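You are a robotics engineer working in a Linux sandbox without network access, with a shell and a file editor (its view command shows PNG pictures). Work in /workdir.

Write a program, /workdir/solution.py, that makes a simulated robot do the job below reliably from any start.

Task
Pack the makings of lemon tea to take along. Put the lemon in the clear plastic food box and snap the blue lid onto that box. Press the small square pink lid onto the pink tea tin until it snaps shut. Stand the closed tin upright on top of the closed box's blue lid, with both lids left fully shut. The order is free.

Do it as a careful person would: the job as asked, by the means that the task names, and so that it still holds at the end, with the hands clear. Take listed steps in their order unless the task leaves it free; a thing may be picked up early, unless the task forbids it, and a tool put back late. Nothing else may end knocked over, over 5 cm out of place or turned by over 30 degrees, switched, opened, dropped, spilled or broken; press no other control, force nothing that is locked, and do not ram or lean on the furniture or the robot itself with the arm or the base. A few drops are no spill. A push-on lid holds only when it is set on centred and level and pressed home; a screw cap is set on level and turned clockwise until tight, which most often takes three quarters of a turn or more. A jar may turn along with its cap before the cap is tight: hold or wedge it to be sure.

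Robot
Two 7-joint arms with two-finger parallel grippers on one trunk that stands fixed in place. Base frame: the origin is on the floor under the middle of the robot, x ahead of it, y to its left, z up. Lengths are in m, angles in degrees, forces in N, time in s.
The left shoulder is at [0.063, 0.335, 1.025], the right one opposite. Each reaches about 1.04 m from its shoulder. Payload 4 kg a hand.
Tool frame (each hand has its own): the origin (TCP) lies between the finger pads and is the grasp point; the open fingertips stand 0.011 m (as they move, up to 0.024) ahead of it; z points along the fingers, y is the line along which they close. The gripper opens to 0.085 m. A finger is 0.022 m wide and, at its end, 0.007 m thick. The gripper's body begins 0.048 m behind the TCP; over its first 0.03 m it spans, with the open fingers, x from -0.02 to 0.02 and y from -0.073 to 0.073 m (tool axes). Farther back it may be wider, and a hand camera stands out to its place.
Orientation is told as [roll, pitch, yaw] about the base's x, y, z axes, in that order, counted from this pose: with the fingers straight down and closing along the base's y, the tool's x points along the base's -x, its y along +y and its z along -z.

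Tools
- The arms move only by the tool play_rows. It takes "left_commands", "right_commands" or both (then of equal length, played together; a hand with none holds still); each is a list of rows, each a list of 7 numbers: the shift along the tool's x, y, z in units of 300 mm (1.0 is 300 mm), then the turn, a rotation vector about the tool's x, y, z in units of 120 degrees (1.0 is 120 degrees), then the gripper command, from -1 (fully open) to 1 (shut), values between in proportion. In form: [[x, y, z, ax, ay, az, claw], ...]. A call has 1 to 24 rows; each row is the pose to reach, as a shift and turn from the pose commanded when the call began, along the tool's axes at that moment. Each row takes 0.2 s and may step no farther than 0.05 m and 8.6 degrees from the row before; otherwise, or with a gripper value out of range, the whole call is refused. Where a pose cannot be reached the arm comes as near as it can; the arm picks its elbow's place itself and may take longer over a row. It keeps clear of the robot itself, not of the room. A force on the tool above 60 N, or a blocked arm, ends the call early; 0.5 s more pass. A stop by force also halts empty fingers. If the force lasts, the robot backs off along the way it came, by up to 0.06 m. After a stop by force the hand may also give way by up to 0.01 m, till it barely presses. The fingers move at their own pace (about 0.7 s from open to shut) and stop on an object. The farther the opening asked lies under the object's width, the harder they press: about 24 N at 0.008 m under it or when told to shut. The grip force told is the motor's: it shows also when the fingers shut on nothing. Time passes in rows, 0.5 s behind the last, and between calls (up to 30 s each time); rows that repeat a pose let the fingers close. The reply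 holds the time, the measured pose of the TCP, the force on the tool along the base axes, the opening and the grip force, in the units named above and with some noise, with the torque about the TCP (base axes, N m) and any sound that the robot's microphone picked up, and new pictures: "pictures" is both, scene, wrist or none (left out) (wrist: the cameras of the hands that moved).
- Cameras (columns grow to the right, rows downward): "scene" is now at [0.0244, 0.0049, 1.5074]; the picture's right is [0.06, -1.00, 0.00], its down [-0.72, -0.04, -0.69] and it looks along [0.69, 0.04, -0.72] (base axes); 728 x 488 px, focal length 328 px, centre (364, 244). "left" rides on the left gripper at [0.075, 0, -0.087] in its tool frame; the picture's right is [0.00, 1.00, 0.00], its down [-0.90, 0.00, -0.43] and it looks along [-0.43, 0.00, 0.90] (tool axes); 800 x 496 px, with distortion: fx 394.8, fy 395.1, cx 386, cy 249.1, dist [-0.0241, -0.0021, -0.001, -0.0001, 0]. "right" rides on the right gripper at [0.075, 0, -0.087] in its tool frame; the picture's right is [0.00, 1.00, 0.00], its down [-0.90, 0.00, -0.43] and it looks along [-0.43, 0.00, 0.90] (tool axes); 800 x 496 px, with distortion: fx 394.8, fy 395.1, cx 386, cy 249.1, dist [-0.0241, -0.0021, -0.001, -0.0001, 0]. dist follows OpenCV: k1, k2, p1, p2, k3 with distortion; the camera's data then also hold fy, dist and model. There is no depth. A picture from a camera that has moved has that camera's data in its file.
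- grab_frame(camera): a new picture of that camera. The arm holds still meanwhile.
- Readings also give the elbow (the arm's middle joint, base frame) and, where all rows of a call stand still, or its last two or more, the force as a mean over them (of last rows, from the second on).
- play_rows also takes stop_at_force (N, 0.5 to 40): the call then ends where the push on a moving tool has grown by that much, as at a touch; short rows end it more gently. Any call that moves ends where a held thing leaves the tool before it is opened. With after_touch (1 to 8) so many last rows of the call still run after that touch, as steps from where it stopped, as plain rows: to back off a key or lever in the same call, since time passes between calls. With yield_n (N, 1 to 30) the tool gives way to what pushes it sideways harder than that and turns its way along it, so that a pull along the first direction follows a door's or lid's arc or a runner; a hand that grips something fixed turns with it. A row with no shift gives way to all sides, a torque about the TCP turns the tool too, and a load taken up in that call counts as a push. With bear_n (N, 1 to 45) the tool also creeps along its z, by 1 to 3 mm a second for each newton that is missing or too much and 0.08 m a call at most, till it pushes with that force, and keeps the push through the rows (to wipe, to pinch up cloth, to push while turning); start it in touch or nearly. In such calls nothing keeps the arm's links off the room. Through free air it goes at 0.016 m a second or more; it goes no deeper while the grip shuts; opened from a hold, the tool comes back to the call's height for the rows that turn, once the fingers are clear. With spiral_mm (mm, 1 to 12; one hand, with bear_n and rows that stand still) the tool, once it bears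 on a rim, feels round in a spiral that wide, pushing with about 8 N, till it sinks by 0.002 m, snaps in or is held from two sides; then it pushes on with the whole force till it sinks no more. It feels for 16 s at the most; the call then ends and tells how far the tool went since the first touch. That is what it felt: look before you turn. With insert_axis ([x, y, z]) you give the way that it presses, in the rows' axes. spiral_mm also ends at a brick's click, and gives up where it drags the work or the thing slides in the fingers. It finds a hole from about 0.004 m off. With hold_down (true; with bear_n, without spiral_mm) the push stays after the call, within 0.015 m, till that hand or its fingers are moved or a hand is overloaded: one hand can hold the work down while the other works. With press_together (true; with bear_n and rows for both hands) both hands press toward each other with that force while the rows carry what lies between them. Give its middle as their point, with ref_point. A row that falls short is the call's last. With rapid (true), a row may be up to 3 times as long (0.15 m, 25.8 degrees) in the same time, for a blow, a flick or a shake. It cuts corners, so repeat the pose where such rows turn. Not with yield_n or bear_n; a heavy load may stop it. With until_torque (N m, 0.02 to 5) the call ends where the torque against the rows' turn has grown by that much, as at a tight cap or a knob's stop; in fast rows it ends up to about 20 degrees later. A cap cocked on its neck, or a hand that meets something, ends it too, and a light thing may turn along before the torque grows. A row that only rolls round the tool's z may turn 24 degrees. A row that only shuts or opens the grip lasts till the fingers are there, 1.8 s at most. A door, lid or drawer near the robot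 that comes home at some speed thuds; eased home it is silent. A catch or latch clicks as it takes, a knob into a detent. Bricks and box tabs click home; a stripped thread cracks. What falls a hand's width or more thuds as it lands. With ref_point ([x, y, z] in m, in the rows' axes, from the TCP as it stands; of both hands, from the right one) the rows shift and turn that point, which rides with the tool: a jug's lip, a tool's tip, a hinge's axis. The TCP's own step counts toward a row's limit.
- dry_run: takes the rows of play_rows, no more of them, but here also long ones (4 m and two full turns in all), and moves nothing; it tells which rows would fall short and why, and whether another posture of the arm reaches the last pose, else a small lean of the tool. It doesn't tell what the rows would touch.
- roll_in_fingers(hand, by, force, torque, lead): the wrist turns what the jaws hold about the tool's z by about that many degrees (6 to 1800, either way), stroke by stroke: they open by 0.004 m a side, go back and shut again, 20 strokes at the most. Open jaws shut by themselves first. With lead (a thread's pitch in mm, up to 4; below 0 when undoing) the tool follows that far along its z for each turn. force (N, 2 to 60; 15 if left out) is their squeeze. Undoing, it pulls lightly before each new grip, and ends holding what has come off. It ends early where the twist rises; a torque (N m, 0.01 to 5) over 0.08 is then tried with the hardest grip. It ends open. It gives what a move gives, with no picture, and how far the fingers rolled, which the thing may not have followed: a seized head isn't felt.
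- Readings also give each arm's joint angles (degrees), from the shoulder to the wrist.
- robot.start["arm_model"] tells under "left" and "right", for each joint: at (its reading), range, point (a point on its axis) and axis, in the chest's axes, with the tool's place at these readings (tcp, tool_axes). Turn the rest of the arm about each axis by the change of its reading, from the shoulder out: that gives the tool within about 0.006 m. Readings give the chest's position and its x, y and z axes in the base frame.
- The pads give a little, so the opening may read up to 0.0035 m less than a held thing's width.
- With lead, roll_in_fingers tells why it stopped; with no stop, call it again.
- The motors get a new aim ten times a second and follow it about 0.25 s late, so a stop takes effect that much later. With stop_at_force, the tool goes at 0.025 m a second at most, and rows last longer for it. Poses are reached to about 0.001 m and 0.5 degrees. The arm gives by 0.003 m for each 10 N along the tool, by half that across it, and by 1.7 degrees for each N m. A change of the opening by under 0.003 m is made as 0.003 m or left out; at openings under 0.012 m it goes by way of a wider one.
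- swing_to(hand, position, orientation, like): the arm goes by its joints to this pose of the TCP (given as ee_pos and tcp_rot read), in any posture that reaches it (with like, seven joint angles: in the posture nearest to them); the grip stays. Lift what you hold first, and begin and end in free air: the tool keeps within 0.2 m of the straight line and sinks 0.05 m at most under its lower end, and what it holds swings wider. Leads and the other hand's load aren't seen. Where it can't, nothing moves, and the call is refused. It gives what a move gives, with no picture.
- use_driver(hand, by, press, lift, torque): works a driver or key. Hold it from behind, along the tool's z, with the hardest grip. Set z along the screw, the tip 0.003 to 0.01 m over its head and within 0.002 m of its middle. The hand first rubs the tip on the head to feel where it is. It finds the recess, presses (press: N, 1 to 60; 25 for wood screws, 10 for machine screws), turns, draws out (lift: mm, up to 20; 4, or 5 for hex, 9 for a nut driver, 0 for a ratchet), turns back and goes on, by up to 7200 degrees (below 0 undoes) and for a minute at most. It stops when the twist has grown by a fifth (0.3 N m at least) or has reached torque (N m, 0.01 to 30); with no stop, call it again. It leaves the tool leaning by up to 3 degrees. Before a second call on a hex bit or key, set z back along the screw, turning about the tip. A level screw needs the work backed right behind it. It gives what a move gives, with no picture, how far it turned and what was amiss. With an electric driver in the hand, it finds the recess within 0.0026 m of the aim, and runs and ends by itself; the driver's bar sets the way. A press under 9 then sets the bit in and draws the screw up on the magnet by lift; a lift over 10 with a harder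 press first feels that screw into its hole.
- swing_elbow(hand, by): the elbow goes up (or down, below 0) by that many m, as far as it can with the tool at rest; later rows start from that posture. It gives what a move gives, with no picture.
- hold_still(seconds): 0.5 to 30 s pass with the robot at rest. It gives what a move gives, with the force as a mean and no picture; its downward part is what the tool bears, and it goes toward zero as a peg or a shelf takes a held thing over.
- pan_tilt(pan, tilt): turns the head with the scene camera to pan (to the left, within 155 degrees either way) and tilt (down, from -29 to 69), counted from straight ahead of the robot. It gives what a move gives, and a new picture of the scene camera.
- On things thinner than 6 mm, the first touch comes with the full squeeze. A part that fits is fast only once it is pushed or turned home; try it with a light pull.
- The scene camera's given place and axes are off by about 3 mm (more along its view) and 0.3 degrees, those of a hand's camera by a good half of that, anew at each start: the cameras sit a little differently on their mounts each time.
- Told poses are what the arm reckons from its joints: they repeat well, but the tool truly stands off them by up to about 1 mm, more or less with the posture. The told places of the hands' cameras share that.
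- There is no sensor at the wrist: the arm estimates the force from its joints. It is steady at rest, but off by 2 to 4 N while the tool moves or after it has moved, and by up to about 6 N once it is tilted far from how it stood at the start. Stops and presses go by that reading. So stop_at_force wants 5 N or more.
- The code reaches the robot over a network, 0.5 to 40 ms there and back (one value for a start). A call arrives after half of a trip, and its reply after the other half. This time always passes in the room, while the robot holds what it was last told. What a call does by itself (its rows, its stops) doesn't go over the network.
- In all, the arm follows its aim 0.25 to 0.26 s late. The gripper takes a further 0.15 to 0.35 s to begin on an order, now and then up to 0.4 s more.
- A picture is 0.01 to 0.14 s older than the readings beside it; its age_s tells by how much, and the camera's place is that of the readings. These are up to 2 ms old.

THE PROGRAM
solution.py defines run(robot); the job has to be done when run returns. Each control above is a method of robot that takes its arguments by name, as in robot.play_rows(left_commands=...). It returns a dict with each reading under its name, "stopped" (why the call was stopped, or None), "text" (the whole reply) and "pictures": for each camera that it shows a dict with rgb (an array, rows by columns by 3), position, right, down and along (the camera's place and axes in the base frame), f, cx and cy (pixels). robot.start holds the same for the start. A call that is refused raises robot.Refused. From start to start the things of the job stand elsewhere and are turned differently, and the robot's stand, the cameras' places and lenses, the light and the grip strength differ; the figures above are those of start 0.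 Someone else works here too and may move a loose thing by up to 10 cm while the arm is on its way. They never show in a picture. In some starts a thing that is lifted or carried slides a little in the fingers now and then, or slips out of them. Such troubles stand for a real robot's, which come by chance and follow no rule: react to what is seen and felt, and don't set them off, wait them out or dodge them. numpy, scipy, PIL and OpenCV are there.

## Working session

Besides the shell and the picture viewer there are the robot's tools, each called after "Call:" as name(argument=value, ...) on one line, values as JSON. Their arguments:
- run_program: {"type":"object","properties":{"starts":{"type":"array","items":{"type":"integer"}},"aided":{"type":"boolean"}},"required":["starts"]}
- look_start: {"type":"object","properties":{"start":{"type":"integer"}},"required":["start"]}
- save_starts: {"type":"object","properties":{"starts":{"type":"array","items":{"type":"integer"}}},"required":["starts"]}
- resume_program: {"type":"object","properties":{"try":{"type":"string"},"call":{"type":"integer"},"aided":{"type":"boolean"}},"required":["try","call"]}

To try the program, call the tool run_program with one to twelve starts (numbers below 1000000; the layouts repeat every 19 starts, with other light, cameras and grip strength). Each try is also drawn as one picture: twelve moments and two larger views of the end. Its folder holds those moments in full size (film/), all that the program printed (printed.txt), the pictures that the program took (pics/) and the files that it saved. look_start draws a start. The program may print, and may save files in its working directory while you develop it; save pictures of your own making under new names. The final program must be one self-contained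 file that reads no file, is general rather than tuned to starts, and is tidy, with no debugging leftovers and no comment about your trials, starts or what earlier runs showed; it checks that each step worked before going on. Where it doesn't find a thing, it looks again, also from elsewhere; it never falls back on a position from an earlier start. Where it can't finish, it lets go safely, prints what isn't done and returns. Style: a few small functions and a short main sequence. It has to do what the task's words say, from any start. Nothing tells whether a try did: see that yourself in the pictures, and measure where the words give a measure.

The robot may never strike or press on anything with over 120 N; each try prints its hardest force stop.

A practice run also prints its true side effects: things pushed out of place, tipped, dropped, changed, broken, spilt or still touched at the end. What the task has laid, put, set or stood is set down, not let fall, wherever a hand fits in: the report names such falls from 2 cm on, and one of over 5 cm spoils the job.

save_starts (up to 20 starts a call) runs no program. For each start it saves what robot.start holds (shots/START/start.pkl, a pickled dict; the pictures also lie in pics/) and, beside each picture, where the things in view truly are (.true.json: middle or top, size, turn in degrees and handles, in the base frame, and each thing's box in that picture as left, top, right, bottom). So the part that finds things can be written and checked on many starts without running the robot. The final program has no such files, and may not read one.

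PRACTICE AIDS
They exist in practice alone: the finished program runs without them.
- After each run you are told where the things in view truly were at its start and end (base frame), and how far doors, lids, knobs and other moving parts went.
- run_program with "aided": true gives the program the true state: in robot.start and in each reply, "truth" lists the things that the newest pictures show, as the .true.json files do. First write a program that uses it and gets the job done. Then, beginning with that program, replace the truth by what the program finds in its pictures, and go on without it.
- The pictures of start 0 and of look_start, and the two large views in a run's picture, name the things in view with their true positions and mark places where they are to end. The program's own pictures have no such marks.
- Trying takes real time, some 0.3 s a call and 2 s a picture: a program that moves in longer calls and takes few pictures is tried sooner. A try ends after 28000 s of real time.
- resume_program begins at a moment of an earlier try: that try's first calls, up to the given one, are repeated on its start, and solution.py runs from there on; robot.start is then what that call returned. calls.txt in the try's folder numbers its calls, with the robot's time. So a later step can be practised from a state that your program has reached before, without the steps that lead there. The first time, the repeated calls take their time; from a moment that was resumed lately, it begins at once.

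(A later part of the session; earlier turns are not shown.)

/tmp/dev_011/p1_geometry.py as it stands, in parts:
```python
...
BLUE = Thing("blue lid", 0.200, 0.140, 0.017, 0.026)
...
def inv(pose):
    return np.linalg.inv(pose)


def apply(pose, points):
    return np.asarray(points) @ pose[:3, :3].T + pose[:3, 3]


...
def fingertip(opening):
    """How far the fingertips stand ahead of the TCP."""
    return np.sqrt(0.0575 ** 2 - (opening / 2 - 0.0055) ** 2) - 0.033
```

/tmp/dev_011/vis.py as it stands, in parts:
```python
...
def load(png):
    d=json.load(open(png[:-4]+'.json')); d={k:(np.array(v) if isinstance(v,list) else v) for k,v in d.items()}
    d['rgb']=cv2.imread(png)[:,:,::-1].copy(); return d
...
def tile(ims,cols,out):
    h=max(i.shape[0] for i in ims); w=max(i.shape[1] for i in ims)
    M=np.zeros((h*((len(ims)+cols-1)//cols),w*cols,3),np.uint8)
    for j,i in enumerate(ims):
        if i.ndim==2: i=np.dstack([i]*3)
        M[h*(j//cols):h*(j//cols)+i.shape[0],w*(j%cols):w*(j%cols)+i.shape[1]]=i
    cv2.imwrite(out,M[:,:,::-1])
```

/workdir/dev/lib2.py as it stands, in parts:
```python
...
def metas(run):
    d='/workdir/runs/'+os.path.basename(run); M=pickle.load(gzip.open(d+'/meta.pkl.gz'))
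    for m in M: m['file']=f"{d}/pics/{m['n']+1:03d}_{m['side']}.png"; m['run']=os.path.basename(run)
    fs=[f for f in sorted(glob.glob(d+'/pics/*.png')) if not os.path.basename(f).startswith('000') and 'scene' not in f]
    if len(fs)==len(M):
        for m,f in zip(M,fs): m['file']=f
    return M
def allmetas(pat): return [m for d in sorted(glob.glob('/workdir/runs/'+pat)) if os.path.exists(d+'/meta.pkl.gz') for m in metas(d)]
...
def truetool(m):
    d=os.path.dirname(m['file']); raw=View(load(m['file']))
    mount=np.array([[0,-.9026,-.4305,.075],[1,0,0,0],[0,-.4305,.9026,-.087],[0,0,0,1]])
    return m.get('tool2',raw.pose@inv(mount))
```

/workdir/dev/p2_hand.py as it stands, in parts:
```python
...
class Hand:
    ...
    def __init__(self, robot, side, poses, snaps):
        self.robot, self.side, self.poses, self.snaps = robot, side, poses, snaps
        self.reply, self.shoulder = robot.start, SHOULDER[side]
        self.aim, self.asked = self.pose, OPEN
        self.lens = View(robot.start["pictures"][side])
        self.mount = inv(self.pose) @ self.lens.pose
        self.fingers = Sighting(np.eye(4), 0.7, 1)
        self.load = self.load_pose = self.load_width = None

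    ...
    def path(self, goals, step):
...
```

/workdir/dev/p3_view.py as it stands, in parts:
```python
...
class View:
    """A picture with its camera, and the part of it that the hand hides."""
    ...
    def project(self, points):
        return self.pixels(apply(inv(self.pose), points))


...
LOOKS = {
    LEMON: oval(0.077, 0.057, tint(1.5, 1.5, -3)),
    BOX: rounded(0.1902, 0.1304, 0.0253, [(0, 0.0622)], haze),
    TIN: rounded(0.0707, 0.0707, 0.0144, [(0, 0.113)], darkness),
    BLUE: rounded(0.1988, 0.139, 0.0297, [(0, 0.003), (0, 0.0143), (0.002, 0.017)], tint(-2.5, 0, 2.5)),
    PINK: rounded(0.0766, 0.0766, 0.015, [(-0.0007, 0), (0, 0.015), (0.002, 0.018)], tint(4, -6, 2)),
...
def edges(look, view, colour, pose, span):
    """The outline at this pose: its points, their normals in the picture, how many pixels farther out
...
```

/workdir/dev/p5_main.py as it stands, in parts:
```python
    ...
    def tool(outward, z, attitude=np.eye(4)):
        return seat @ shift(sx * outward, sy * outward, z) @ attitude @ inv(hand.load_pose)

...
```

Call:
run_program(starts=[22,8,31,32,33,34,35,36,37,38,39,40], aided=true)

```text
start 22: the program ran to its end; ended at 204 s after 111 calls; force stops 0; side effects: none; picture: runs/012_start22/film.png
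truly, at the start (base frame, m): lemon middle [0.828, 0.506, 0.788], turned 97.0 degrees; food box top [0.703, -0.026, 0.764], turned -118.0 degrees; food box middle [0.703, -0.026, 0.791], turned -118.0 degrees; tea tin middle [0.72, 0.189, 0.816], turned -100.0 degrees; lid middle [0.72, -0.3, 0.768], turned -90.0 degrees
truly, at the end (base frame, m): food box middle [0.707, -0.02, 0.791], turned -118.0 degrees; tea tin middle [0.707, -0.019, 0.882], turned -118.0 degrees; lid middle [0.707, -0.02, 0.821], turned -118.0 degrees
Done: the tin is shut
Done: the lemon is in the box
Done: the box is shut
Done: the tin stands on the box

start 8: the program ran to its end; ended at 199 s after 112 calls; force stops 0; side effects: none; picture: runs/012_start8/film.png
truly, at the start (base frame, m): lemon middle [0.799, 0.369, 0.788], turned -110.0 degrees; food box top [0.746, -0.05, 0.764], turned 86.0 degrees; food box middle [0.746, -0.05, 0.791], turned 86.0 degrees; tea tin middle [0.748, 0.17, 0.816], turned 87.0 degrees; lid middle [0.72, -0.3, 0.768], turned -90.0 degrees
truly, at the end (base frame, m): food box middle [0.748, -0.049, 0.791], turned 86.0 degrees; tea tin middle [0.748, -0.051, 0.882], turned 55.0 degrees; lid middle [0.748, -0.049, 0.821], turned -95.0 degrees
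Done: the tin is shut
Done: the lemon is in the box
Done: the box is shut
Done: the tin stands on the box

start 31: the program ran to its end; ended at 202 s after 115 calls; force stops 0; side effects: none; picture: runs/012_start31/film.png
truly, at the start (base frame, m): lemon middle [0.808, 0.132, 0.788], turned -157.0 degrees; food box top [0.728, -0.115, 0.764], turned -69.0 degrees; food box middle [0.728, -0.115, 0.791], turned -69.0 degrees; tea tin middle [0.616, 0.067, 0.816], turned -48.0 degrees; lid middle [0.72, -0.35, 0.768], turned -90.0 degrees; lid middle [0.7, 0.25, 0.769], turned -90.0 degrees
truly, at the end (base frame, m): food box middle [0.73, -0.114, 0.791], turned -68.0 degrees; tea tin middle [0.731, -0.115, 0.882], turned -68.0 degrees; lid middle [0.73, -0.114, 0.821], turned -68.0 degrees
Done: the tin is shut
Done: the lemon is in the box
Done: the box is shut
Done: the tin stands on the box

start 32: the program ran to its end; ended at 208 s after 110 calls; force stops 0; side effects: none; picture: runs/012_start32/film.png
truly, at the start (base frame, m): lemon middle [0.759, 0.445, 0.788], turned -88.0 degrees; food box top [0.675, -0.117, 0.764], turned 19.0 degrees; food box middle [0.675, -0.117, 0.791], turned 19.0 degrees; tea tin middle [0.707, 0.068, 0.816], turned -72.0 degrees; lid middle [0.72, -0.35, 0.768], turned -90.0 degrees
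truly, at the end (base frame, m): food box middle [0.675, -0.116, 0.791], turned 19.0 degrees; tea tin middle [0.675, -0.117, 0.882], turned -71.0 degrees; lid middle [0.675, -0.116, 0.821], turned 19.0 degrees
Done: the tin is shut
Done: the lemon is in the box
Done: the box is shut
Done: the tin stands on the box

start 33: the program ran to its end; ended at 200 s after 109 calls; force stops 0; side effects: none; picture: runs/012_start33/film.png
truly, at the start (base frame, m): lemon middle [0.786, 0.355, 0.788], turned -82.0 degrees; food box top [0.686, -0.02, 0.764], turned 39.0 degrees; food box middle [0.686, -0.02, 0.791], turned 39.0 degrees; tea tin middle [0.649, 0.194, 0.816], turned -101.0 degrees; lid middle [0.67, -0.3, 0.768], turned -90.0 degrees; lid middle [0.65, 0.3, 0.769], turned -90.0 degrees
truly, at the end (base frame, m): food box middle [0.689, -0.021, 0.791], turned 39.0 degrees; tea tin middle [0.691, -0.021, 0.882], turned -126.0 degrees; lid middle [0.689, -0.021, 0.821], turned -141.0 degrees
Done: the tin is shut
Done: the lemon is in the box
Done: the box is shut
Done: the tin stands on the box

start 34: the program ran to its end; ended at 202 s after 114 calls; force stops 0; side effects: none; picture: runs/012_start34/film.png
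truly, at the start (base frame, m): lemon middle [0.793, 0.36, 0.788], turned -178.0 degrees; food box top [0.718, -0.074, 0.764], turned 98.0 degrees; food box middle [0.718, -0.074, 0.791], turned 98.0 degrees; tea tin middle [0.818, 0.176, 0.816], turned -88.0 degrees; lid middle [0.72, -0.35, 0.768], turned -90.0 degrees
truly, at the end (base frame, m): food box middle [0.721, -0.075, 0.791], turned 98.0 degrees; tea tin middle [0.722, -0.077, 0.882], turned -128.0 degrees; lid middle [0.721, -0.075, 0.821], turned -82.0 degrees
Done: the tin is shut
Done: the lemon is in the box
Done: the box is shut
Done: the tin stands on the box

start 35: the program ran to its end; ended at 202 s after 108 calls; force stops 0; side effects: none; picture: runs/012_start35/film.png
truly, at the start (base frame, m): lemon middle [0.85, 0.239, 0.788], turned -59.0 degrees; food box top [0.787, -0.112, 0.764], turned -141.0 degrees; food box middle [0.787, -0.112, 0.791], turned -141.0 degrees; tea tin middle [0.704, 0.069, 0.816], turned 116.0 degrees; lid middle [0.77, -0.35, 0.768], turned -90.0 degrees
truly, at the end (base frame, m): food box middle [0.791, -0.11, 0.791], turned -141.0 degrees; tea tin middle [0.79, -0.11, 0.882], turned 114.0 degrees; lid middle [0.791, -0.11, 0.821], turned -141.0 degrees
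Done: the tin is shut
Done: the lemon is in the box
Done: the box is shut
Done: the tin stands on the box

start 36: the program ran to its end; ended at 236 s after 126 calls; force stops 0; side effects: none; picture: runs/012_start36/film.png
truly, at the start (base frame, m): lemon middle [0.791, 0.45, 0.788], turned 134.0 degrees; food box top [0.657, -0.023, 0.764], turned -178.0 degrees; food box middle [0.657, -0.023, 0.791], turned -178.0 degrees; tea tin middle [0.653, 0.111, 0.816], turned 85.0 degrees; lid middle [0.72, -0.3, 0.768], turned -90.0 degrees
truly, at the end (base frame, m): food box middle [0.658, -0.021, 0.791], turned -178.0 degrees; tea tin middle [0.654, -0.022, 0.882], turned 61.0 degrees; lid middle [0.658, -0.021, 0.821], turned 2.0 degrees
Setback: the blue lid slipped out of the fingers
Done: the tin is shut
Done: the lemon is in the box
Done: the box is shut
Done: the tin stands on the box

start 37: the program ran to its end; ended at 206 s after 112 calls; force stops 0; side effects: none; picture: runs/012_start37/film.png
truly, at the start (base frame, m): lemon middle [0.66, 0.448, 0.788], turned -97.0 degrees; food box top [0.658, 0.021, 0.764], turned 5.0 degrees; food box middle [0.658, 0.021, 0.791], turned 5.0 degrees; tea tin middle [0.774, 0.194, 0.816], turned -136.0 degrees; lid middle [0.72, -0.3, 0.768], turned -90.0 degrees; lid middle [0.7, 0.3, 0.769], turned -90.0 degrees
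truly, at the end (base frame, m): food box middle [0.659, 0.023, 0.791], turned 4.0 degrees; tea tin middle [0.658, 0.024, 0.882], turned -116.0 degrees; lid middle [0.659, 0.023, 0.821], turned 4.0 degrees
Done: the tin is shut
Done: the lemon is in the box
Done: the box is shut
Done: the tin stands on the box

start 38: the program ran to its end; ended at 199 s after 110 calls; force stops 0; side effects: none; picture: runs/012_start38/film.png
truly, at the start (base frame, m): lemon middle [0.775, 0.527, 0.788], turned 41.0 degrees; food box top [0.739, 0.035, 0.764], turned 136.0 degrees; food box middle [0.739, 0.035, 0.791], turned 136.0 degrees; tea tin middle [0.665, 0.242, 0.816], turned 57.0 degrees; lid middle [0.77, -0.25, 0.768], turned -90.0 degrees
truly, at the end (base frame, m): food box middle [0.744, 0.035, 0.791], turned 136.0 degrees; tea tin middle [0.745, 0.036, 0.882], turned 62.0 degrees; lid middle [0.744, 0.035, 0.821], turned -43.0 degrees
Done: the tin is shut
Done: the lemon is in the box
Done: the box is shut
Done: the tin stands on the box

start 39: the program ran to its end; ended at 373 s after 178 calls; force stops 0; side effects: none; picture: runs/012_start39/film.png
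truly, at the start (base frame, m): lemon middle [0.825, 0.49, 0.788], turned -120.0 degrees; food box top [0.659, 0.016, 0.764], turned 30.0 degrees; food box middle [0.659, 0.016, 0.791], turned 30.0 degrees; tea tin middle [0.731, 0.216, 0.816], turned 148.0 degrees; lid middle [0.72, -0.25, 0.768], turned -90.0 degrees
truly, at the end (base frame, m): food box middle [0.664, 0.015, 0.791], turned 30.0 degrees; tea tin middle [0.732, 0.216, 0.816], turned 148.0 degrees; lid middle [0.66, 0.015, 0.831], turned -150.0 degrees; lid middle [0.732, 0.216, 0.867], turned -121.0 degrees
Setback: the blue lid slipped out of the fingers
Setback: the blue lid slipped out of the fingers
Setback: the blue lid did not stay in its place
Setback: the fingers missed the blue lid
Setback: the fingers missed the blue lid
Setback: the fingers missed the blue lid
Setback: the fingers missed the blue lid
Done: the tin is shut
Done: the lemon is in the box
Not done: the box is shut
Not done: the tin stands on the box

start 40: the program ran to its end; ended at 205 s after 112 calls; force stops 0; side effects: none; picture: runs/012_start40/film.png
truly, at the start (base frame, m): lemon middle [0.838, 0.41, 0.788], turned -2.0 degrees; food box top [0.707, -0.117, 0.764], turned 143.0 degrees; food box middle [0.707, -0.117, 0.791], turned 143.0 degrees; tea tin middle [0.86, 0.114, 0.816], turned 53.0 degrees; lid middle [0.77, -0.35, 0.768], turned -90.0 degrees
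truly, at the end (base frame, m): lemon middle [0.695, -0.117, 0.792], turned -86.0 degrees; food box middle [0.71, -0.116, 0.791], turned 143.0 degrees; tea tin middle [0.711, -0.114, 0.882], turned 52.0 degrees; lid middle [0.71, -0.116, 0.821], turned -37.0 degrees
Done: the tin is shut
Done: the lemon is in the box
Done: the box is shut
Done: the tin stands on the box
```

```bash
cd /workdir; f=runs/012_start39/log.txt; n=$(grep -n "CHOOSE_GRIP blue" $f | head -1 | cut -d: -f1); tail -n +$n $f | grep -vE "grab_frame|LOCATE (closed|lemon)|TRUE lemon|op 0.08" | cut -c1-150 | head -110
```

```text
CHOOSE_GRIP blue lid right [0.7188, -0.3456, 0.7965] yaw 0.0 tilt 0.0 (0.02s)
LOCATE food box [0.6579, 0.0144, 0.76] yaw 29.8 tilt 0.0 0.91/1.00 (0.26s)
LOCATE blue lid [0.7188, -0.2516, 0.76] yaw 89.9 tilt 0.0 1.00/1.00 (0.18s)
IS_SEATED blue lid False [-0.0796, -0.2609, -0.054] yaw 60.1 tilt 0.0 (0.00s)
CHOOSE_GRIP blue lid right [0.7186, -0.3456, 0.7965] yaw -0.1 tilt 0.0 (0.01s)
  66 t129.5 r n7 [0.7183, -0.345, 0.8371] [-0.1, 0.1, 179.8] F [-1.5, -2.1, 0.0] op 0.0353
TRACK blue lid True 0.54/0.55 [0.7194, -0.2517, 0.76] yaw 89.9 tilt 0.0 d [ 0.6 -0.2  0. ]
  68 t132.1 r n10 [0.7191, -0.3459, 0.7966] [-0.1, 0.0, 179.8] F [-0.3, -1.8, -0.5] op 0.0353
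  69 t133.4 r n1 [0.719, -0.3457, 0.7969] [-0.2, 0.1, 179.8] F [-0.7, -2.2, -0.7] op 0.012
      TRUE blue lid [0.72, -0.252, 0.768] -90.0 0 [0.76, 0.777]
LOOKOUT [0.03 0.03 0.  ] [0.45833333] (0.14s)
  70 t135.3 r n14 [0.6959, -0.2756, 0.8972] [0.0, 0.0, 167.8] F [-1.4, -1.1, -0.5] op 0.0 stopped in row 6 (right hand): the held thing left the tool;
      TRUE blue lid [0.724, -0.268, 0.768] -94.0 0 [0.76, 0.777]
SETBACK the blue lid slipped out of the fingers
LOCATE food box [0.6584, 0.014, 0.76] yaw 29.9 tilt 0.0 0.76/1.00 (1.99s)
LOCATE blue lid [0.7225, -0.2695, 0.76] yaw 86.2 tilt 0.0 0.94/1.00 (1.26s)
CHOOSE_GRIP blue lid right [0.7163, -0.3633, 0.7965] yaw -3.8 tilt 0.0 (0.02s)
LOCATE food box [0.6579, 0.0143, 0.76] yaw 29.8 tilt 0.0 0.91/1.00 (0.23s)
LOCATE blue lid [0.7228, -0.2694, 0.76] yaw 86.2 tilt 0.0 1.00/1.00 (0.15s)
IS_SEATED blue lid False [-0.0847, -0.2784, -0.054] yaw 56.4 tilt 0.0 (0.00s)
CHOOSE_GRIP blue lid right [0.7166, -0.3632, 0.7965] yaw -3.8 tilt 0.0 (0.01s)
  80 t157.3 r n7 [0.7168, -0.3627, 0.8372] [0.2, -0.1, 176.3] F [-0.1, -2.5, -1.7] op 0.0353
TRACK blue lid True 0.53/0.55 [0.7232, -0.2698, 0.76] yaw 86.1 tilt 0.0 d [ 0.4 -0.4  0. ]
  82 t159.9 r n10 [0.7169, -0.3641, 0.796] [0.2, -0.2, 176.3] F [-0.2, -2.9, 0.9] op 0.0353
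  83 t161.2 r n1 [0.7168, -0.3641, 0.7972] [0.2, -0.1, 176.4] F [-0.7, -3.2, 3.3] op 0.012
      TRUE blue lid [0.724, -0.27, 0.768] -94.0 0 [0.76, 0.777]
LOOKOUT [0.03 0.03 0.  ] [0.45833333] (0.10s)
  84 t164.8 r n14 [0.6055, -0.0026, 0.898] [0.2, 0.0, 120.5] F [-3.0, -2.3, -1.9] op 0.012
      TRUE blue lid [0.687, 0.045, 0.869] -149.0 0 [0.861, 0.878]
HELD blue lid 0.26/0.34 [-1.8 -0.8 -8.9] [0.4 5.5 0.4] [0.6855, 0.0441, 0.8519] yaw 30.6 tilt 5.5
TRACK food box True 0.44/0.46 [0.6576, 0.0135, 0.76] yaw 29.9 tilt 0.0 d [-0.3 -0.8  0. ]
  86 t166.2 r n4 [0.5733, -0.0345, 0.8975] [-5.4, 0.3, 119.8] F [0.5, -0.9, 0.3] op 0.012
      TRUE blue lid [0.657, 0.013, 0.878] -150.0 6 [0.86, 0.896]
  87 t167.5 r n4 [0.5708, -0.0425, 0.8769] [-7.9, -3.6, 119.8] F [-0.1, -3.0, -1.1] op 0.012
      TRUE blue lid [0.655, 0.006, 0.862] -151.0 9 [0.835, 0.888]
HELD blue lid 0.24/0.34 [-1.2  0.2 -6.9] [0.1 4.4 0.2] [0.654, 0.008, 0.8374] yaw 30.2 tilt 4.4
  89 t172.1 r n20 [0.5727, -0.0317, 0.8535] [-9.8, 0.2, 119.7] F [-0.7, -3.8, -1.5] op 0.012
      TRUE food box [0.659, 0.017, 0.791] 30.0 0 [0.76, 0.823]
      TRUE blue lid [0.658, 0.017, 0.835] -150.0 6 [0.815, 0.854]
  90 t173.8 r n6 [0.5722, -0.0332, 0.8497] [-9.8, 0.1, 119.7] F [-2.4, -3.7, -0.1] op 0.012 stopped in row 6 (right hand): FORCE's line, as far along 
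      TRUE blue lid [0.658, 0.015, 0.831] -150.0 6 [0.812, 0.85]
HELD blue lid 0.26/0.37 [-1.2 -0.8 -7.7] [-0.   4.8 -0. ] [0.6567, 0.0148, 0.8057] yaw 30.0 tilt 4.7
IS_SEATED blue lid False [-0.0005, 0.0013, -0.0083] yaw 0.1 tilt 4.7 (0.00s)
LOOKOUT [0.03 0.03 0.  ] [0.45833333] (0.18s)
  92 t175.4 r n4 [0.6002, -0.0052, 0.8959] [-14.4, 0.3, 119.7] F [-1.8, -1.1, -1.2] op 0.012
      TRUE blue lid [0.687, 0.044, 0.885] -150.0 11 [0.858, 0.912]
      TRUE blue lid [0.687, 0.044, 0.885] -150.0 11 [0.858, 0.913]
HELD blue lid 0.37/0.49 [0.2 0.1 0.7] [ 0.1 -0.4 -0.1] [0.6877, 0.0443, 0.8606] yaw 30.0 tilt 0.3
TRACK food box True 0.45/0.46 [0.6576, 0.0145, 0.76] yaw 29.7 tilt 0.0 d [-0.2  0.6  0. ]
  94 t176.8 r n4 [0.57, -0.035, 0.8959] [-13.8, 0.6, 119.7] F [-0.8, -2.7, -0.8] op 0.012
      TRUE blue lid [0.656, 0.014, 0.884] -150.0 10 [0.858, 0.911]
  95 t178.1 r n4 [0.5678, -0.0438, 0.8748] [-16.8, -3.4, 119.7] F [-0.5, 0.2, -1.3] op 0.012
      TRUE blue lid [0.654, 0.006, 0.868] -151.0 14 [0.833, 0.903]
      TRUE blue lid [0.655, 0.006, 0.868] -151.0 14 [0.833, 0.903]
HELD blue lid 0.36/0.47 [0.1 0.  0.6] [-0.1 -0.3  0. ] [0.6556, 0.0082, 0.8444] yaw 29.8 tilt 4.8
  97 t182.7 r n19 [0.5706, -0.0347, 0.8576] [-14.6, -1.1, 119.5] F [0.3, -3.8, 0.3] op 0.012 stopped in row 19 (right hand): FORCE's line, as far alon
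      TRUE blue lid [0.658, 0.015, 0.843] -151.0 9 [0.817, 0.869]
  98 t184.5 r n8 [0.5707, -0.0354, 0.8538] [-13.3, 1.7, 119.4] F [0.0, -2.0, 0.5] op 0.0 stopped in row 6 (right hand): FORCE's line, as far along as 
      TRUE food box [0.662, 0.018, 0.791] 30.0 0 [0.76, 0.823]
      TRUE blue lid [0.662, 0.018, 0.823] -150.0 0 [0.814, 0.831]
SETBACK the blue lid slipped out of the fingers
LOCATE food box [0.8497, -0.5137, 0.76] yaw -0.1 tilt 0.0 0.43/0.84 (2.20s)
LOCATE blue lid [0.6613, 0.0167, 0.814] yaw 29.5 tilt 0.0 0.83/1.00 (3.90s)
CHOOSE_GRIP blue lid left [0.5796, -0.0296, 0.8505] yaw -60.5 tilt 0.0 (0.03s)
LOCATE blue lid [0.6612, 0.0182, 0.814] yaw 29.4 tilt 0.0 1.00/1.00 (0.34s)
IS_SEATED blue lid True [0.0051, 0.0018, 0.0] yaw -0.4 tilt 0.0 (0.00s)
CHOOSE_GRIP blue lid left [0.5793, -0.0279, 0.8505] yaw -60.6 tilt 0.0 (0.01s)
  106 t209.7 l n9 [0.5769, -0.028, 0.8913] [-0.2, 0.2, 119.1] F [1.7, 0.6, 1.9] op 0.0353
TRACK blue lid True 0.49/0.54 [0.6614, 0.0182, 0.814] yaw 29.4 tilt 0.0 d [ 0.2 -0.1  0. ]
  108 t212.2 l n10 [0.5768, -0.0284, 0.8505] [-0.1, 0.1, 119.2] F [-0.5, 1.0, 1.1] op 0.0353
  109 t213.5 l n1 [0.5773, -0.0279, 0.851] [0.3, 0.0, 119.2] F [1.4, 1.0, 0.9] op 0.012
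      TRUE food box [0.66, 0.017, 0.791] 30.0 0 [0.76, 0.823]
      TRUE blue lid [0.66, 0.017, 0.823] -151.0 0 [0.814, 0.831]
LOOKOUT [0.03 0.03 0.  ] [0.41666667] (0.11s)
  110 t215.0 l n4 [0.6019, -0.0022, 0.8975] [0.4, 0.0, 119.2] F [0.9, 1.0, -0.5] op 0.012
      TRUE blue lid [0.684, 0.043, 0.869] -151.0 0 [0.86, 0.878]
HELD blue lid 0.20/0.41 [0. 0. 0.] [-0. -0.  0.] [0.686, 0.0438, 0.8603] yaw 29.4 tilt 0.1
TRACK food box True 0.44/0.46 [0.6588, 0.0162, 0.76] yaw 29.6 tilt 0.0 d [1.2 2.  0. ]
  112 t216.4 l n4 [0.5729, -0.0307, 0.8972] [0.5, 0.0, 119.2] F [0.9, 0.4, 0.3] op 0.012
      TRUE blue lid [0.655, 0.014, 0.869] -151.0 0 [0.86, 0.877]
  113 t217.7 l n4 [0.5643, -0.0282, 0.8772] [-2.2, 3.8, 119.5] F [1.1, 1.0, 0.5] op 0.012
      TRUE blue lid [0.649, 0.016, 0.853] -150.0 5 [0.836, 0.87]
      TRUE blue lid [0.648, 0.016, 0.853] -150.0 5 [0.836, 0.87]
HELD blue lid 0.21/0.41 [0. 0. 0.] [-0.  0.  0.] [0.6506, 0.0172, 0.8445] yaw 29.9 tilt 4.5
  115 t222.2 l n19 [0.5763, -0.032, 0.8543] [-0.1, 0.1, 119.4] F [0.5, 1.2, 1.4] op 0.012
      TRUE food box [0.662, 0.015, 0.791] 29.0 0 [0.76, 0.823]
      TRUE blue lid [0.659, 0.013, 0.829] -150.0 2 [0.817, 0.841]
  116 t223.9 l n6 [0.5751, -0.032, 0.8493] [0.2, 0.0, 119.3] F [-0.8, 1.3, 3.0] op 0.012 stopped in row 6 (left hand): FORCE's line, as far along as t
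      TRUE food box [0.662, 0.015, 0.791] 30.0 0 [0.76, 0.823]
      TRUE blue lid [0.658, 0.013, 0.827] -151.0 4 [0.812, 0.841]
HELD blue lid 0.18/0.39 [ -1.9  -1.3 -10.1] [ 1.4  6.2 -0.1] [0.6573, 0.0129, 0.8024] yaw 29.5 tilt 6.2
IS_SEATED blue lid False [-0.002, -0.0015, -0.0116] yaw -0.2 tilt 6.2 (0.00s)
LOOKOUT [0.03 0.03 0.  ] [0.45833333] (0.12s)
  118 t225.7 l n5 [0.6013, -0.0018, 0.8968] [-5.5, 1.5, 119.2] F [1.6, 1.1, 1.7] op 0.012
      TRUE food box [0.661, 0.015, 0.791] 29.0 0 [0.76, 0.823]
      TRUE blue lid [0.686, 0.044, 0.883] -151.0 9 [0.858, 0.908]
HELD blue lid 0.25/0.41 [-0.2 -0.1 -0.8] [ 0.4  0.5 -0.1] [0.6875, 0.044, 0.8587] yaw 29.3 tilt 0.9
TRACK food box True 0.45/0.46 [0.6603, 0.0143, 0.76] yaw 29.3 tilt 0.0 d [ 2.  -0.9  0. ]
  120 t227.1 l n4 [0.5721, -0.0318, 0.8962] [-6.2, 1.9, 119.2] F [1.2, 0.6, 1.4] op 0.012
      TRUE blue lid [0.657, 0.013, 0.883] -151.0 10 [0.856, 0.91]
  121 t228.4 l n4 [0.5639, -0.028, 0.8763] [-8.8, 5.6, 119.3] F [1.5, 0.7, 0.8] op 0.012
      TRUE blue lid [0.65, 0.017, 0.868] -150.0 13 [0.832, 0.904]
HELD blue lid 0.24/0.39 [-1.1 -1.3 -9.6] [0.3 5.8 0. ] [0.6518, 0.0158, 0.8345] yaw 29.3 tilt 4.9
  123 t233.2 l n21 [0.5727, -0.0334, 0.8532] [-12.3, 2.0, 119.1] F [-0.2, 1.3, -0.5] op 0.012
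      TRUE food box [0.664, 0.015, 0.791] 30.0 0 [0.76, 0.823]
      TRUE blue lid [0.658, 0.012, 0.85] -150.0 16 [0.813, 0.887]
  124 t234.9 l n6 [0.5714, -0.0331, 0.8496] [-12.3, 1.9, 119.1] F [-0.4, 1.5, 1.2] op 0.012 stopped in row 6 (left hand): FORCE's line, as far along a
      TRUE blue lid [0.657, 0.013, 0.847] -150.0 15 [0.81, 0.883]
HELD blue lid 0.29/0.42 [-0.   0.   0.1] [ 0.1 -0.   0. ] [0.66, 0.0141, 0.8137] yaw 29.4 tilt 0.3
IS_SEATED blue lid True [0.0004, -0.0009, -0.0003] yaw -0.1 tilt 0.3 (0.00s)
```

```bash
cd /workdir && cat > /tmp/b.py <<'E'
import sys; sys.path.insert(0,'/workdir')
from dev.lib2 import *
ims=[]
ms=[m for m in metas('012_start39') if m['load']=='blue lid']
for m in (ms[0],ms[5]):
    v=V(m,False); tool=truetool(m); lp=m['load_pose']
    im=v.rgb.astype(np.uint8).copy(); im[v.blind&(np.indices(v.blind.shape).sum(0)%8==0)]=(0,0,255)
    col=v.measured(LOOKS[BLUE].colour)
    pts,n,out,st,seen=edges(LOOKS[BLUE],v,col,tool@lp,3)
    for u,o,s in zip(v.project(apply(tool@lp,pts)),out,st): cv2.circle(im,tuple(u.astype(int).tolist()),2,(0,255,0) if s>.5 and abs(o)<2 else (255,0,0),-1)
    ims+=[im,np.clip(col*120+70,0,255).astype(np.uint8)]
tile(ims,2,'/workdir/pics/a.png')
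E
python /tmp/b.py; f=runs/012_start39/log.txt; n=$(grep -n "^  124 " $f | head -1 | cut -d: -f1); tail -n +$n $f | grep -vE "grab_frame|LOCATE (closed|lemon)|TRUE lemon|op 0.08" | cut -c1-150 | sed -n 4,42p
```

```text
IS_SEATED blue lid True [0.0004, -0.0009, -0.0003] yaw -0.1 tilt 0.3 (0.00s)
  126 t236.1 l n1 [0.5716, -0.0327, 0.8493] [-12.3, 1.9, 119.1] F [0.1, 1.3, 1.4] op 0.028
      TRUE blue lid [0.66, 0.015, 0.831] -150.0 6 [0.81, 0.852]
  127 t237.3 l n3 [0.5713, -0.0324, 0.8805] [-12.3, 2.0, 119.1] F [0.6, 1.5, 0.8] op 0.028
LOCATE blue lid [0.662, 0.0156, 0.823] yaw 29.0 tilt 0.0 0.76/1.00 (0.51s)
IS_SEATED blue lid False [0.0028, -0.0005, 0.009] yaw -0.5 tilt 0.0 (0.00s)
SETBACK the blue lid did not stay in its place
LOCATE food box [0.8483, -0.5134, 0.76] yaw -0.1 tilt 0.0 0.43/0.84 (2.28s)
LOCATE blue lid [0.6591, 0.0132, 0.814] yaw 29.9 tilt 0.0 0.79/1.00 (3.96s)
CHOOSE_GRIP blue lid left [0.5776, -0.0336, 0.8505] yaw -60.1 tilt 0.0 (0.03s)
LOCATE blue lid [0.6621, 0.0158, 0.823] yaw 29.0 tilt 0.0 0.77/1.00 (0.50s)
IS_SEATED blue lid False [0.003, -0.0005, 0.009] yaw -0.5 tilt 0.0 (0.00s)
CHOOSE_GRIP blue lid left [0.5799, -0.0298, 0.8595] yaw -61.0 tilt 0.0 (0.01s)
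  137 t266.1 l n9 [0.5797, -0.0291, 0.8995] [-0.1, 0.1, 119.2] F [0.0, 0.6, 0.5] op 0.0356
LOCATE blue lid [0.6599, 0.0146, 0.823] yaw 30.1 tilt 0.0 0.40/0.56 (0.64s)
TRACK blue lid True 0.40/0.56 [0.6599, 0.0146, 0.823] yaw 30.1 tilt 0.0 d [-2.2 -1.1  0. ]
  139 t269.3 l n10 [0.5788, -0.0328, 0.8589] [0.0, 0.1, 120.1] F [1.4, 1.2, 0.9] op 0.0353
  140 t270.4 l n1 [0.5788, -0.0328, 0.8589] [0.0, 0.1, 120.1] F [1.5, 1.1, 0.9] op 0.0
  141 t271.7 l n1 [0.5788, -0.0328, 0.8589] [0.0, 0.1, 120.1] F [1.4, 1.1, 0.9] op 0.0347
SETBACK the fingers missed the blue lid
LOCATE food box [0.8486, -0.5136, 0.76] yaw -0.1 tilt 0.0 0.42/0.75 (2.06s)
LOCATE blue lid [0.6592, 0.0132, 0.814] yaw 29.9 tilt 0.0 0.81/1.00 (3.58s)
CHOOSE_GRIP blue lid left [0.5778, -0.0337, 0.8505] yaw -60.1 tilt 0.0 (0.03s)
LOCATE blue lid [0.6616, 0.0158, 0.823] yaw 29.0 tilt 0.0 0.74/1.00 (0.45s)
IS_SEATED blue lid False [0.0026, -0.0003, 0.009] yaw -0.5 tilt 0.0 (0.00s)
CHOOSE_GRIP blue lid left [0.5794, -0.0298, 0.8595] yaw -61.0 tilt 0.0 (0.02s)
  149 t297.7 l n9 [0.5796, -0.0302, 0.9001] [-0.1, -0.2, 119.2] F [0.6, 0.7, 2.0] op 0.0353
LOCATE blue lid [0.6598, 0.0145, 0.823] yaw 30.1 tilt 0.0 0.41/0.56 (0.59s)
TRACK blue lid True 0.41/0.56 [0.6598, 0.0145, 0.823] yaw 30.1 tilt 0.0 d [-1.9 -1.3  0. ]
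  151 t300.9 l n10 [0.5785, -0.0323, 0.8588] [-0.1, -0.2, 120.2] F [0.6, 1.9, 1.7] op 0.0347
  152 t302.2 l n1 [0.5785, -0.0323, 0.8588] [-0.1, -0.2, 120.2] F [0.6, 2.0, 1.5] op 0.0
  153 t303.3 l n1 [0.5785, -0.0323, 0.8588] [-0.1, -0.2, 120.2] F [0.5, 2.0, 1.7] op 0.0347
SETBACK the fingers missed the blue lid
LOCATE food box [0.8478, -0.5137, 0.76] yaw -0.0 tilt 0.0 0.43/0.71 (2.16s)
LOCATE blue lid [0.659, 0.0132, 0.814] yaw 29.9 tilt 0.0 0.81/1.00 (3.69s)
CHOOSE_GRIP blue lid left [0.5775, -0.0336, 0.8505] yaw -60.1 tilt 0.0 (0.03s)
LOCATE blue lid [0.6618, 0.0158, 0.823] yaw 29.0 tilt 0.0 0.74/1.00 (0.50s)
IS_SEATED blue lid False [0.0027, -0.0003, 0.009] yaw -0.5 tilt 0.0 (0.00s)
CHOOSE_GRIP blue lid left [0.5796, -0.0298, 0.8595] yaw -61.0 tilt 0.0 (0.01s)
```

View /workdir/pics/a.png

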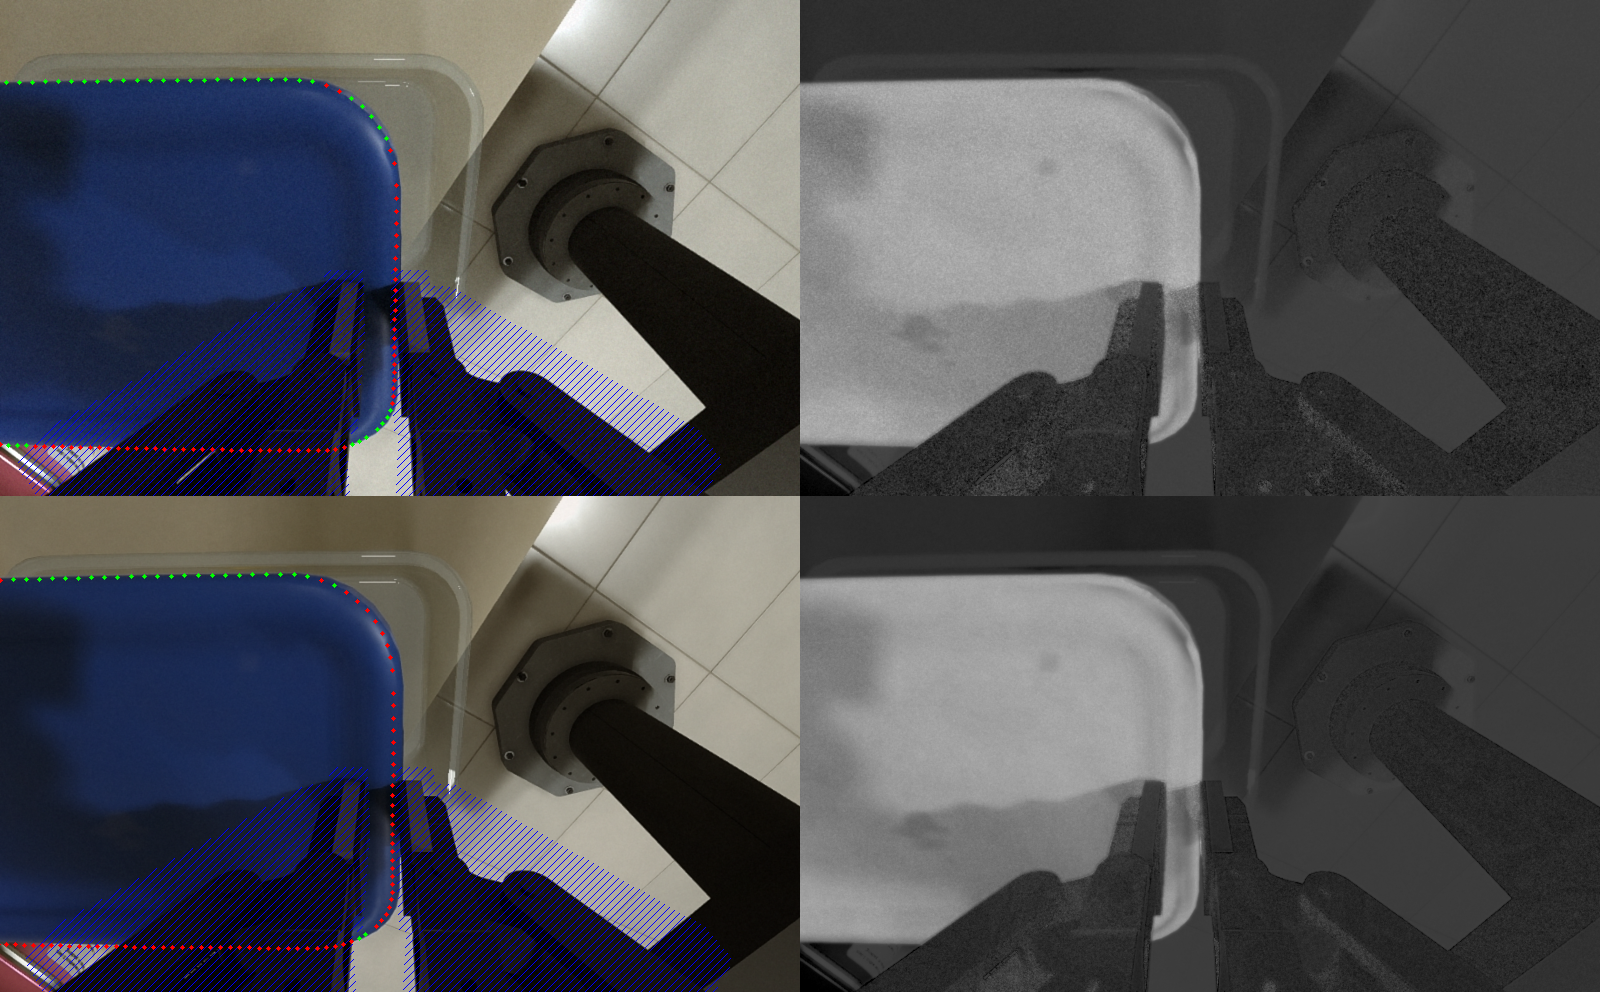

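```bash
cd /workdir && cat > /tmp/b.py <<'E'
import sys; sys.path.insert(0,'/workdir')
from dev.lib2 import *
A=allmetas('012*')
out={}
ref=None
for op in (0.012,0.035,0.055,0.085):
    ms=[m for m in A if abs(m['opening']-op)<0.002]; ms=ms[::max(1,len(ms)//30)]
    acc=[]
    for m in ms:
        v=V(m); tool=truetool(m)
        # warp to a nominal camera using two finger points
        pts=apply(tool,[(0.011,s*(op/2+0.01),z) for s in (-1,1) for z in (0.01,-0.03)]); a=v.project(pts)
        n=View(load(m['file'])); n.focal=np.array([395.,395.]); n.centre=np.array([400.,248.]); n.dist=np.zeros(5); b=n.project(pts)
        T,_=cv2.estimateAffine2D(a.astype(np.float32),b.astype(np.float32),method=cv2.LMEDS)
        g=cv2.GaussianBlur(v.rgb,(0,0),1); d=((g.max(-1)<45)&(g[...,2]-g[...,0]<6)).astype(np.float32)
        acc.append(cv2.warpAffine(d,T,(800,496),borderMode=cv2.BORDER_REPLICATE))
    n.rgb=None; n.measured=None
    out[op]=(np.mean(acc,0),inv(tool)@n.pose)
pickle.dump(out,open('/workdir/pics/sil.pkl','wb'))
E
python /tmp/b.py; cat > /tmp/c.py <<'E'
import sys; sys.path.insert(0,'/workdir')
from dev.lib2 import *
out=pickle.load(open('/workdir/pics/sil.pkl','rb')); ims=[]
for op,(d,mount) in out.items():
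    im=np.dstack([255-d*230]*3).astype(np.uint8).copy()
    half,tip=op/2,fingertip(op)
    P=[(0.012,((0,0),(0.008,0),(0.008,0.04),(0,0.04))),(0.009,((0.007,0.016),(0.014,0.022),(0.016,0.04),(0,0.04))),(0.014,((0,0.04),(0.014,0.04),(0.034,0.047),(0.046,0.075),(0,0.075)))]
    for w,prof in P:
        for s in (-1,1):
            p=apply(inv(mount),[(x,s*(half+y),tip-z) for x in (-w,w) for y,z in prof]); u=(p[:,:2]/p[:,2:]*395+(400,248)).astype(np.int32)
            cv2.polylines(im,[cv2.convexHull(u)],True,(255,0,0),1)
    ims.append(im[230:])
tile(ims,2,'/workdir/pics/a.png')
E
python /tmp/c.py
```

```text
(no output)
```

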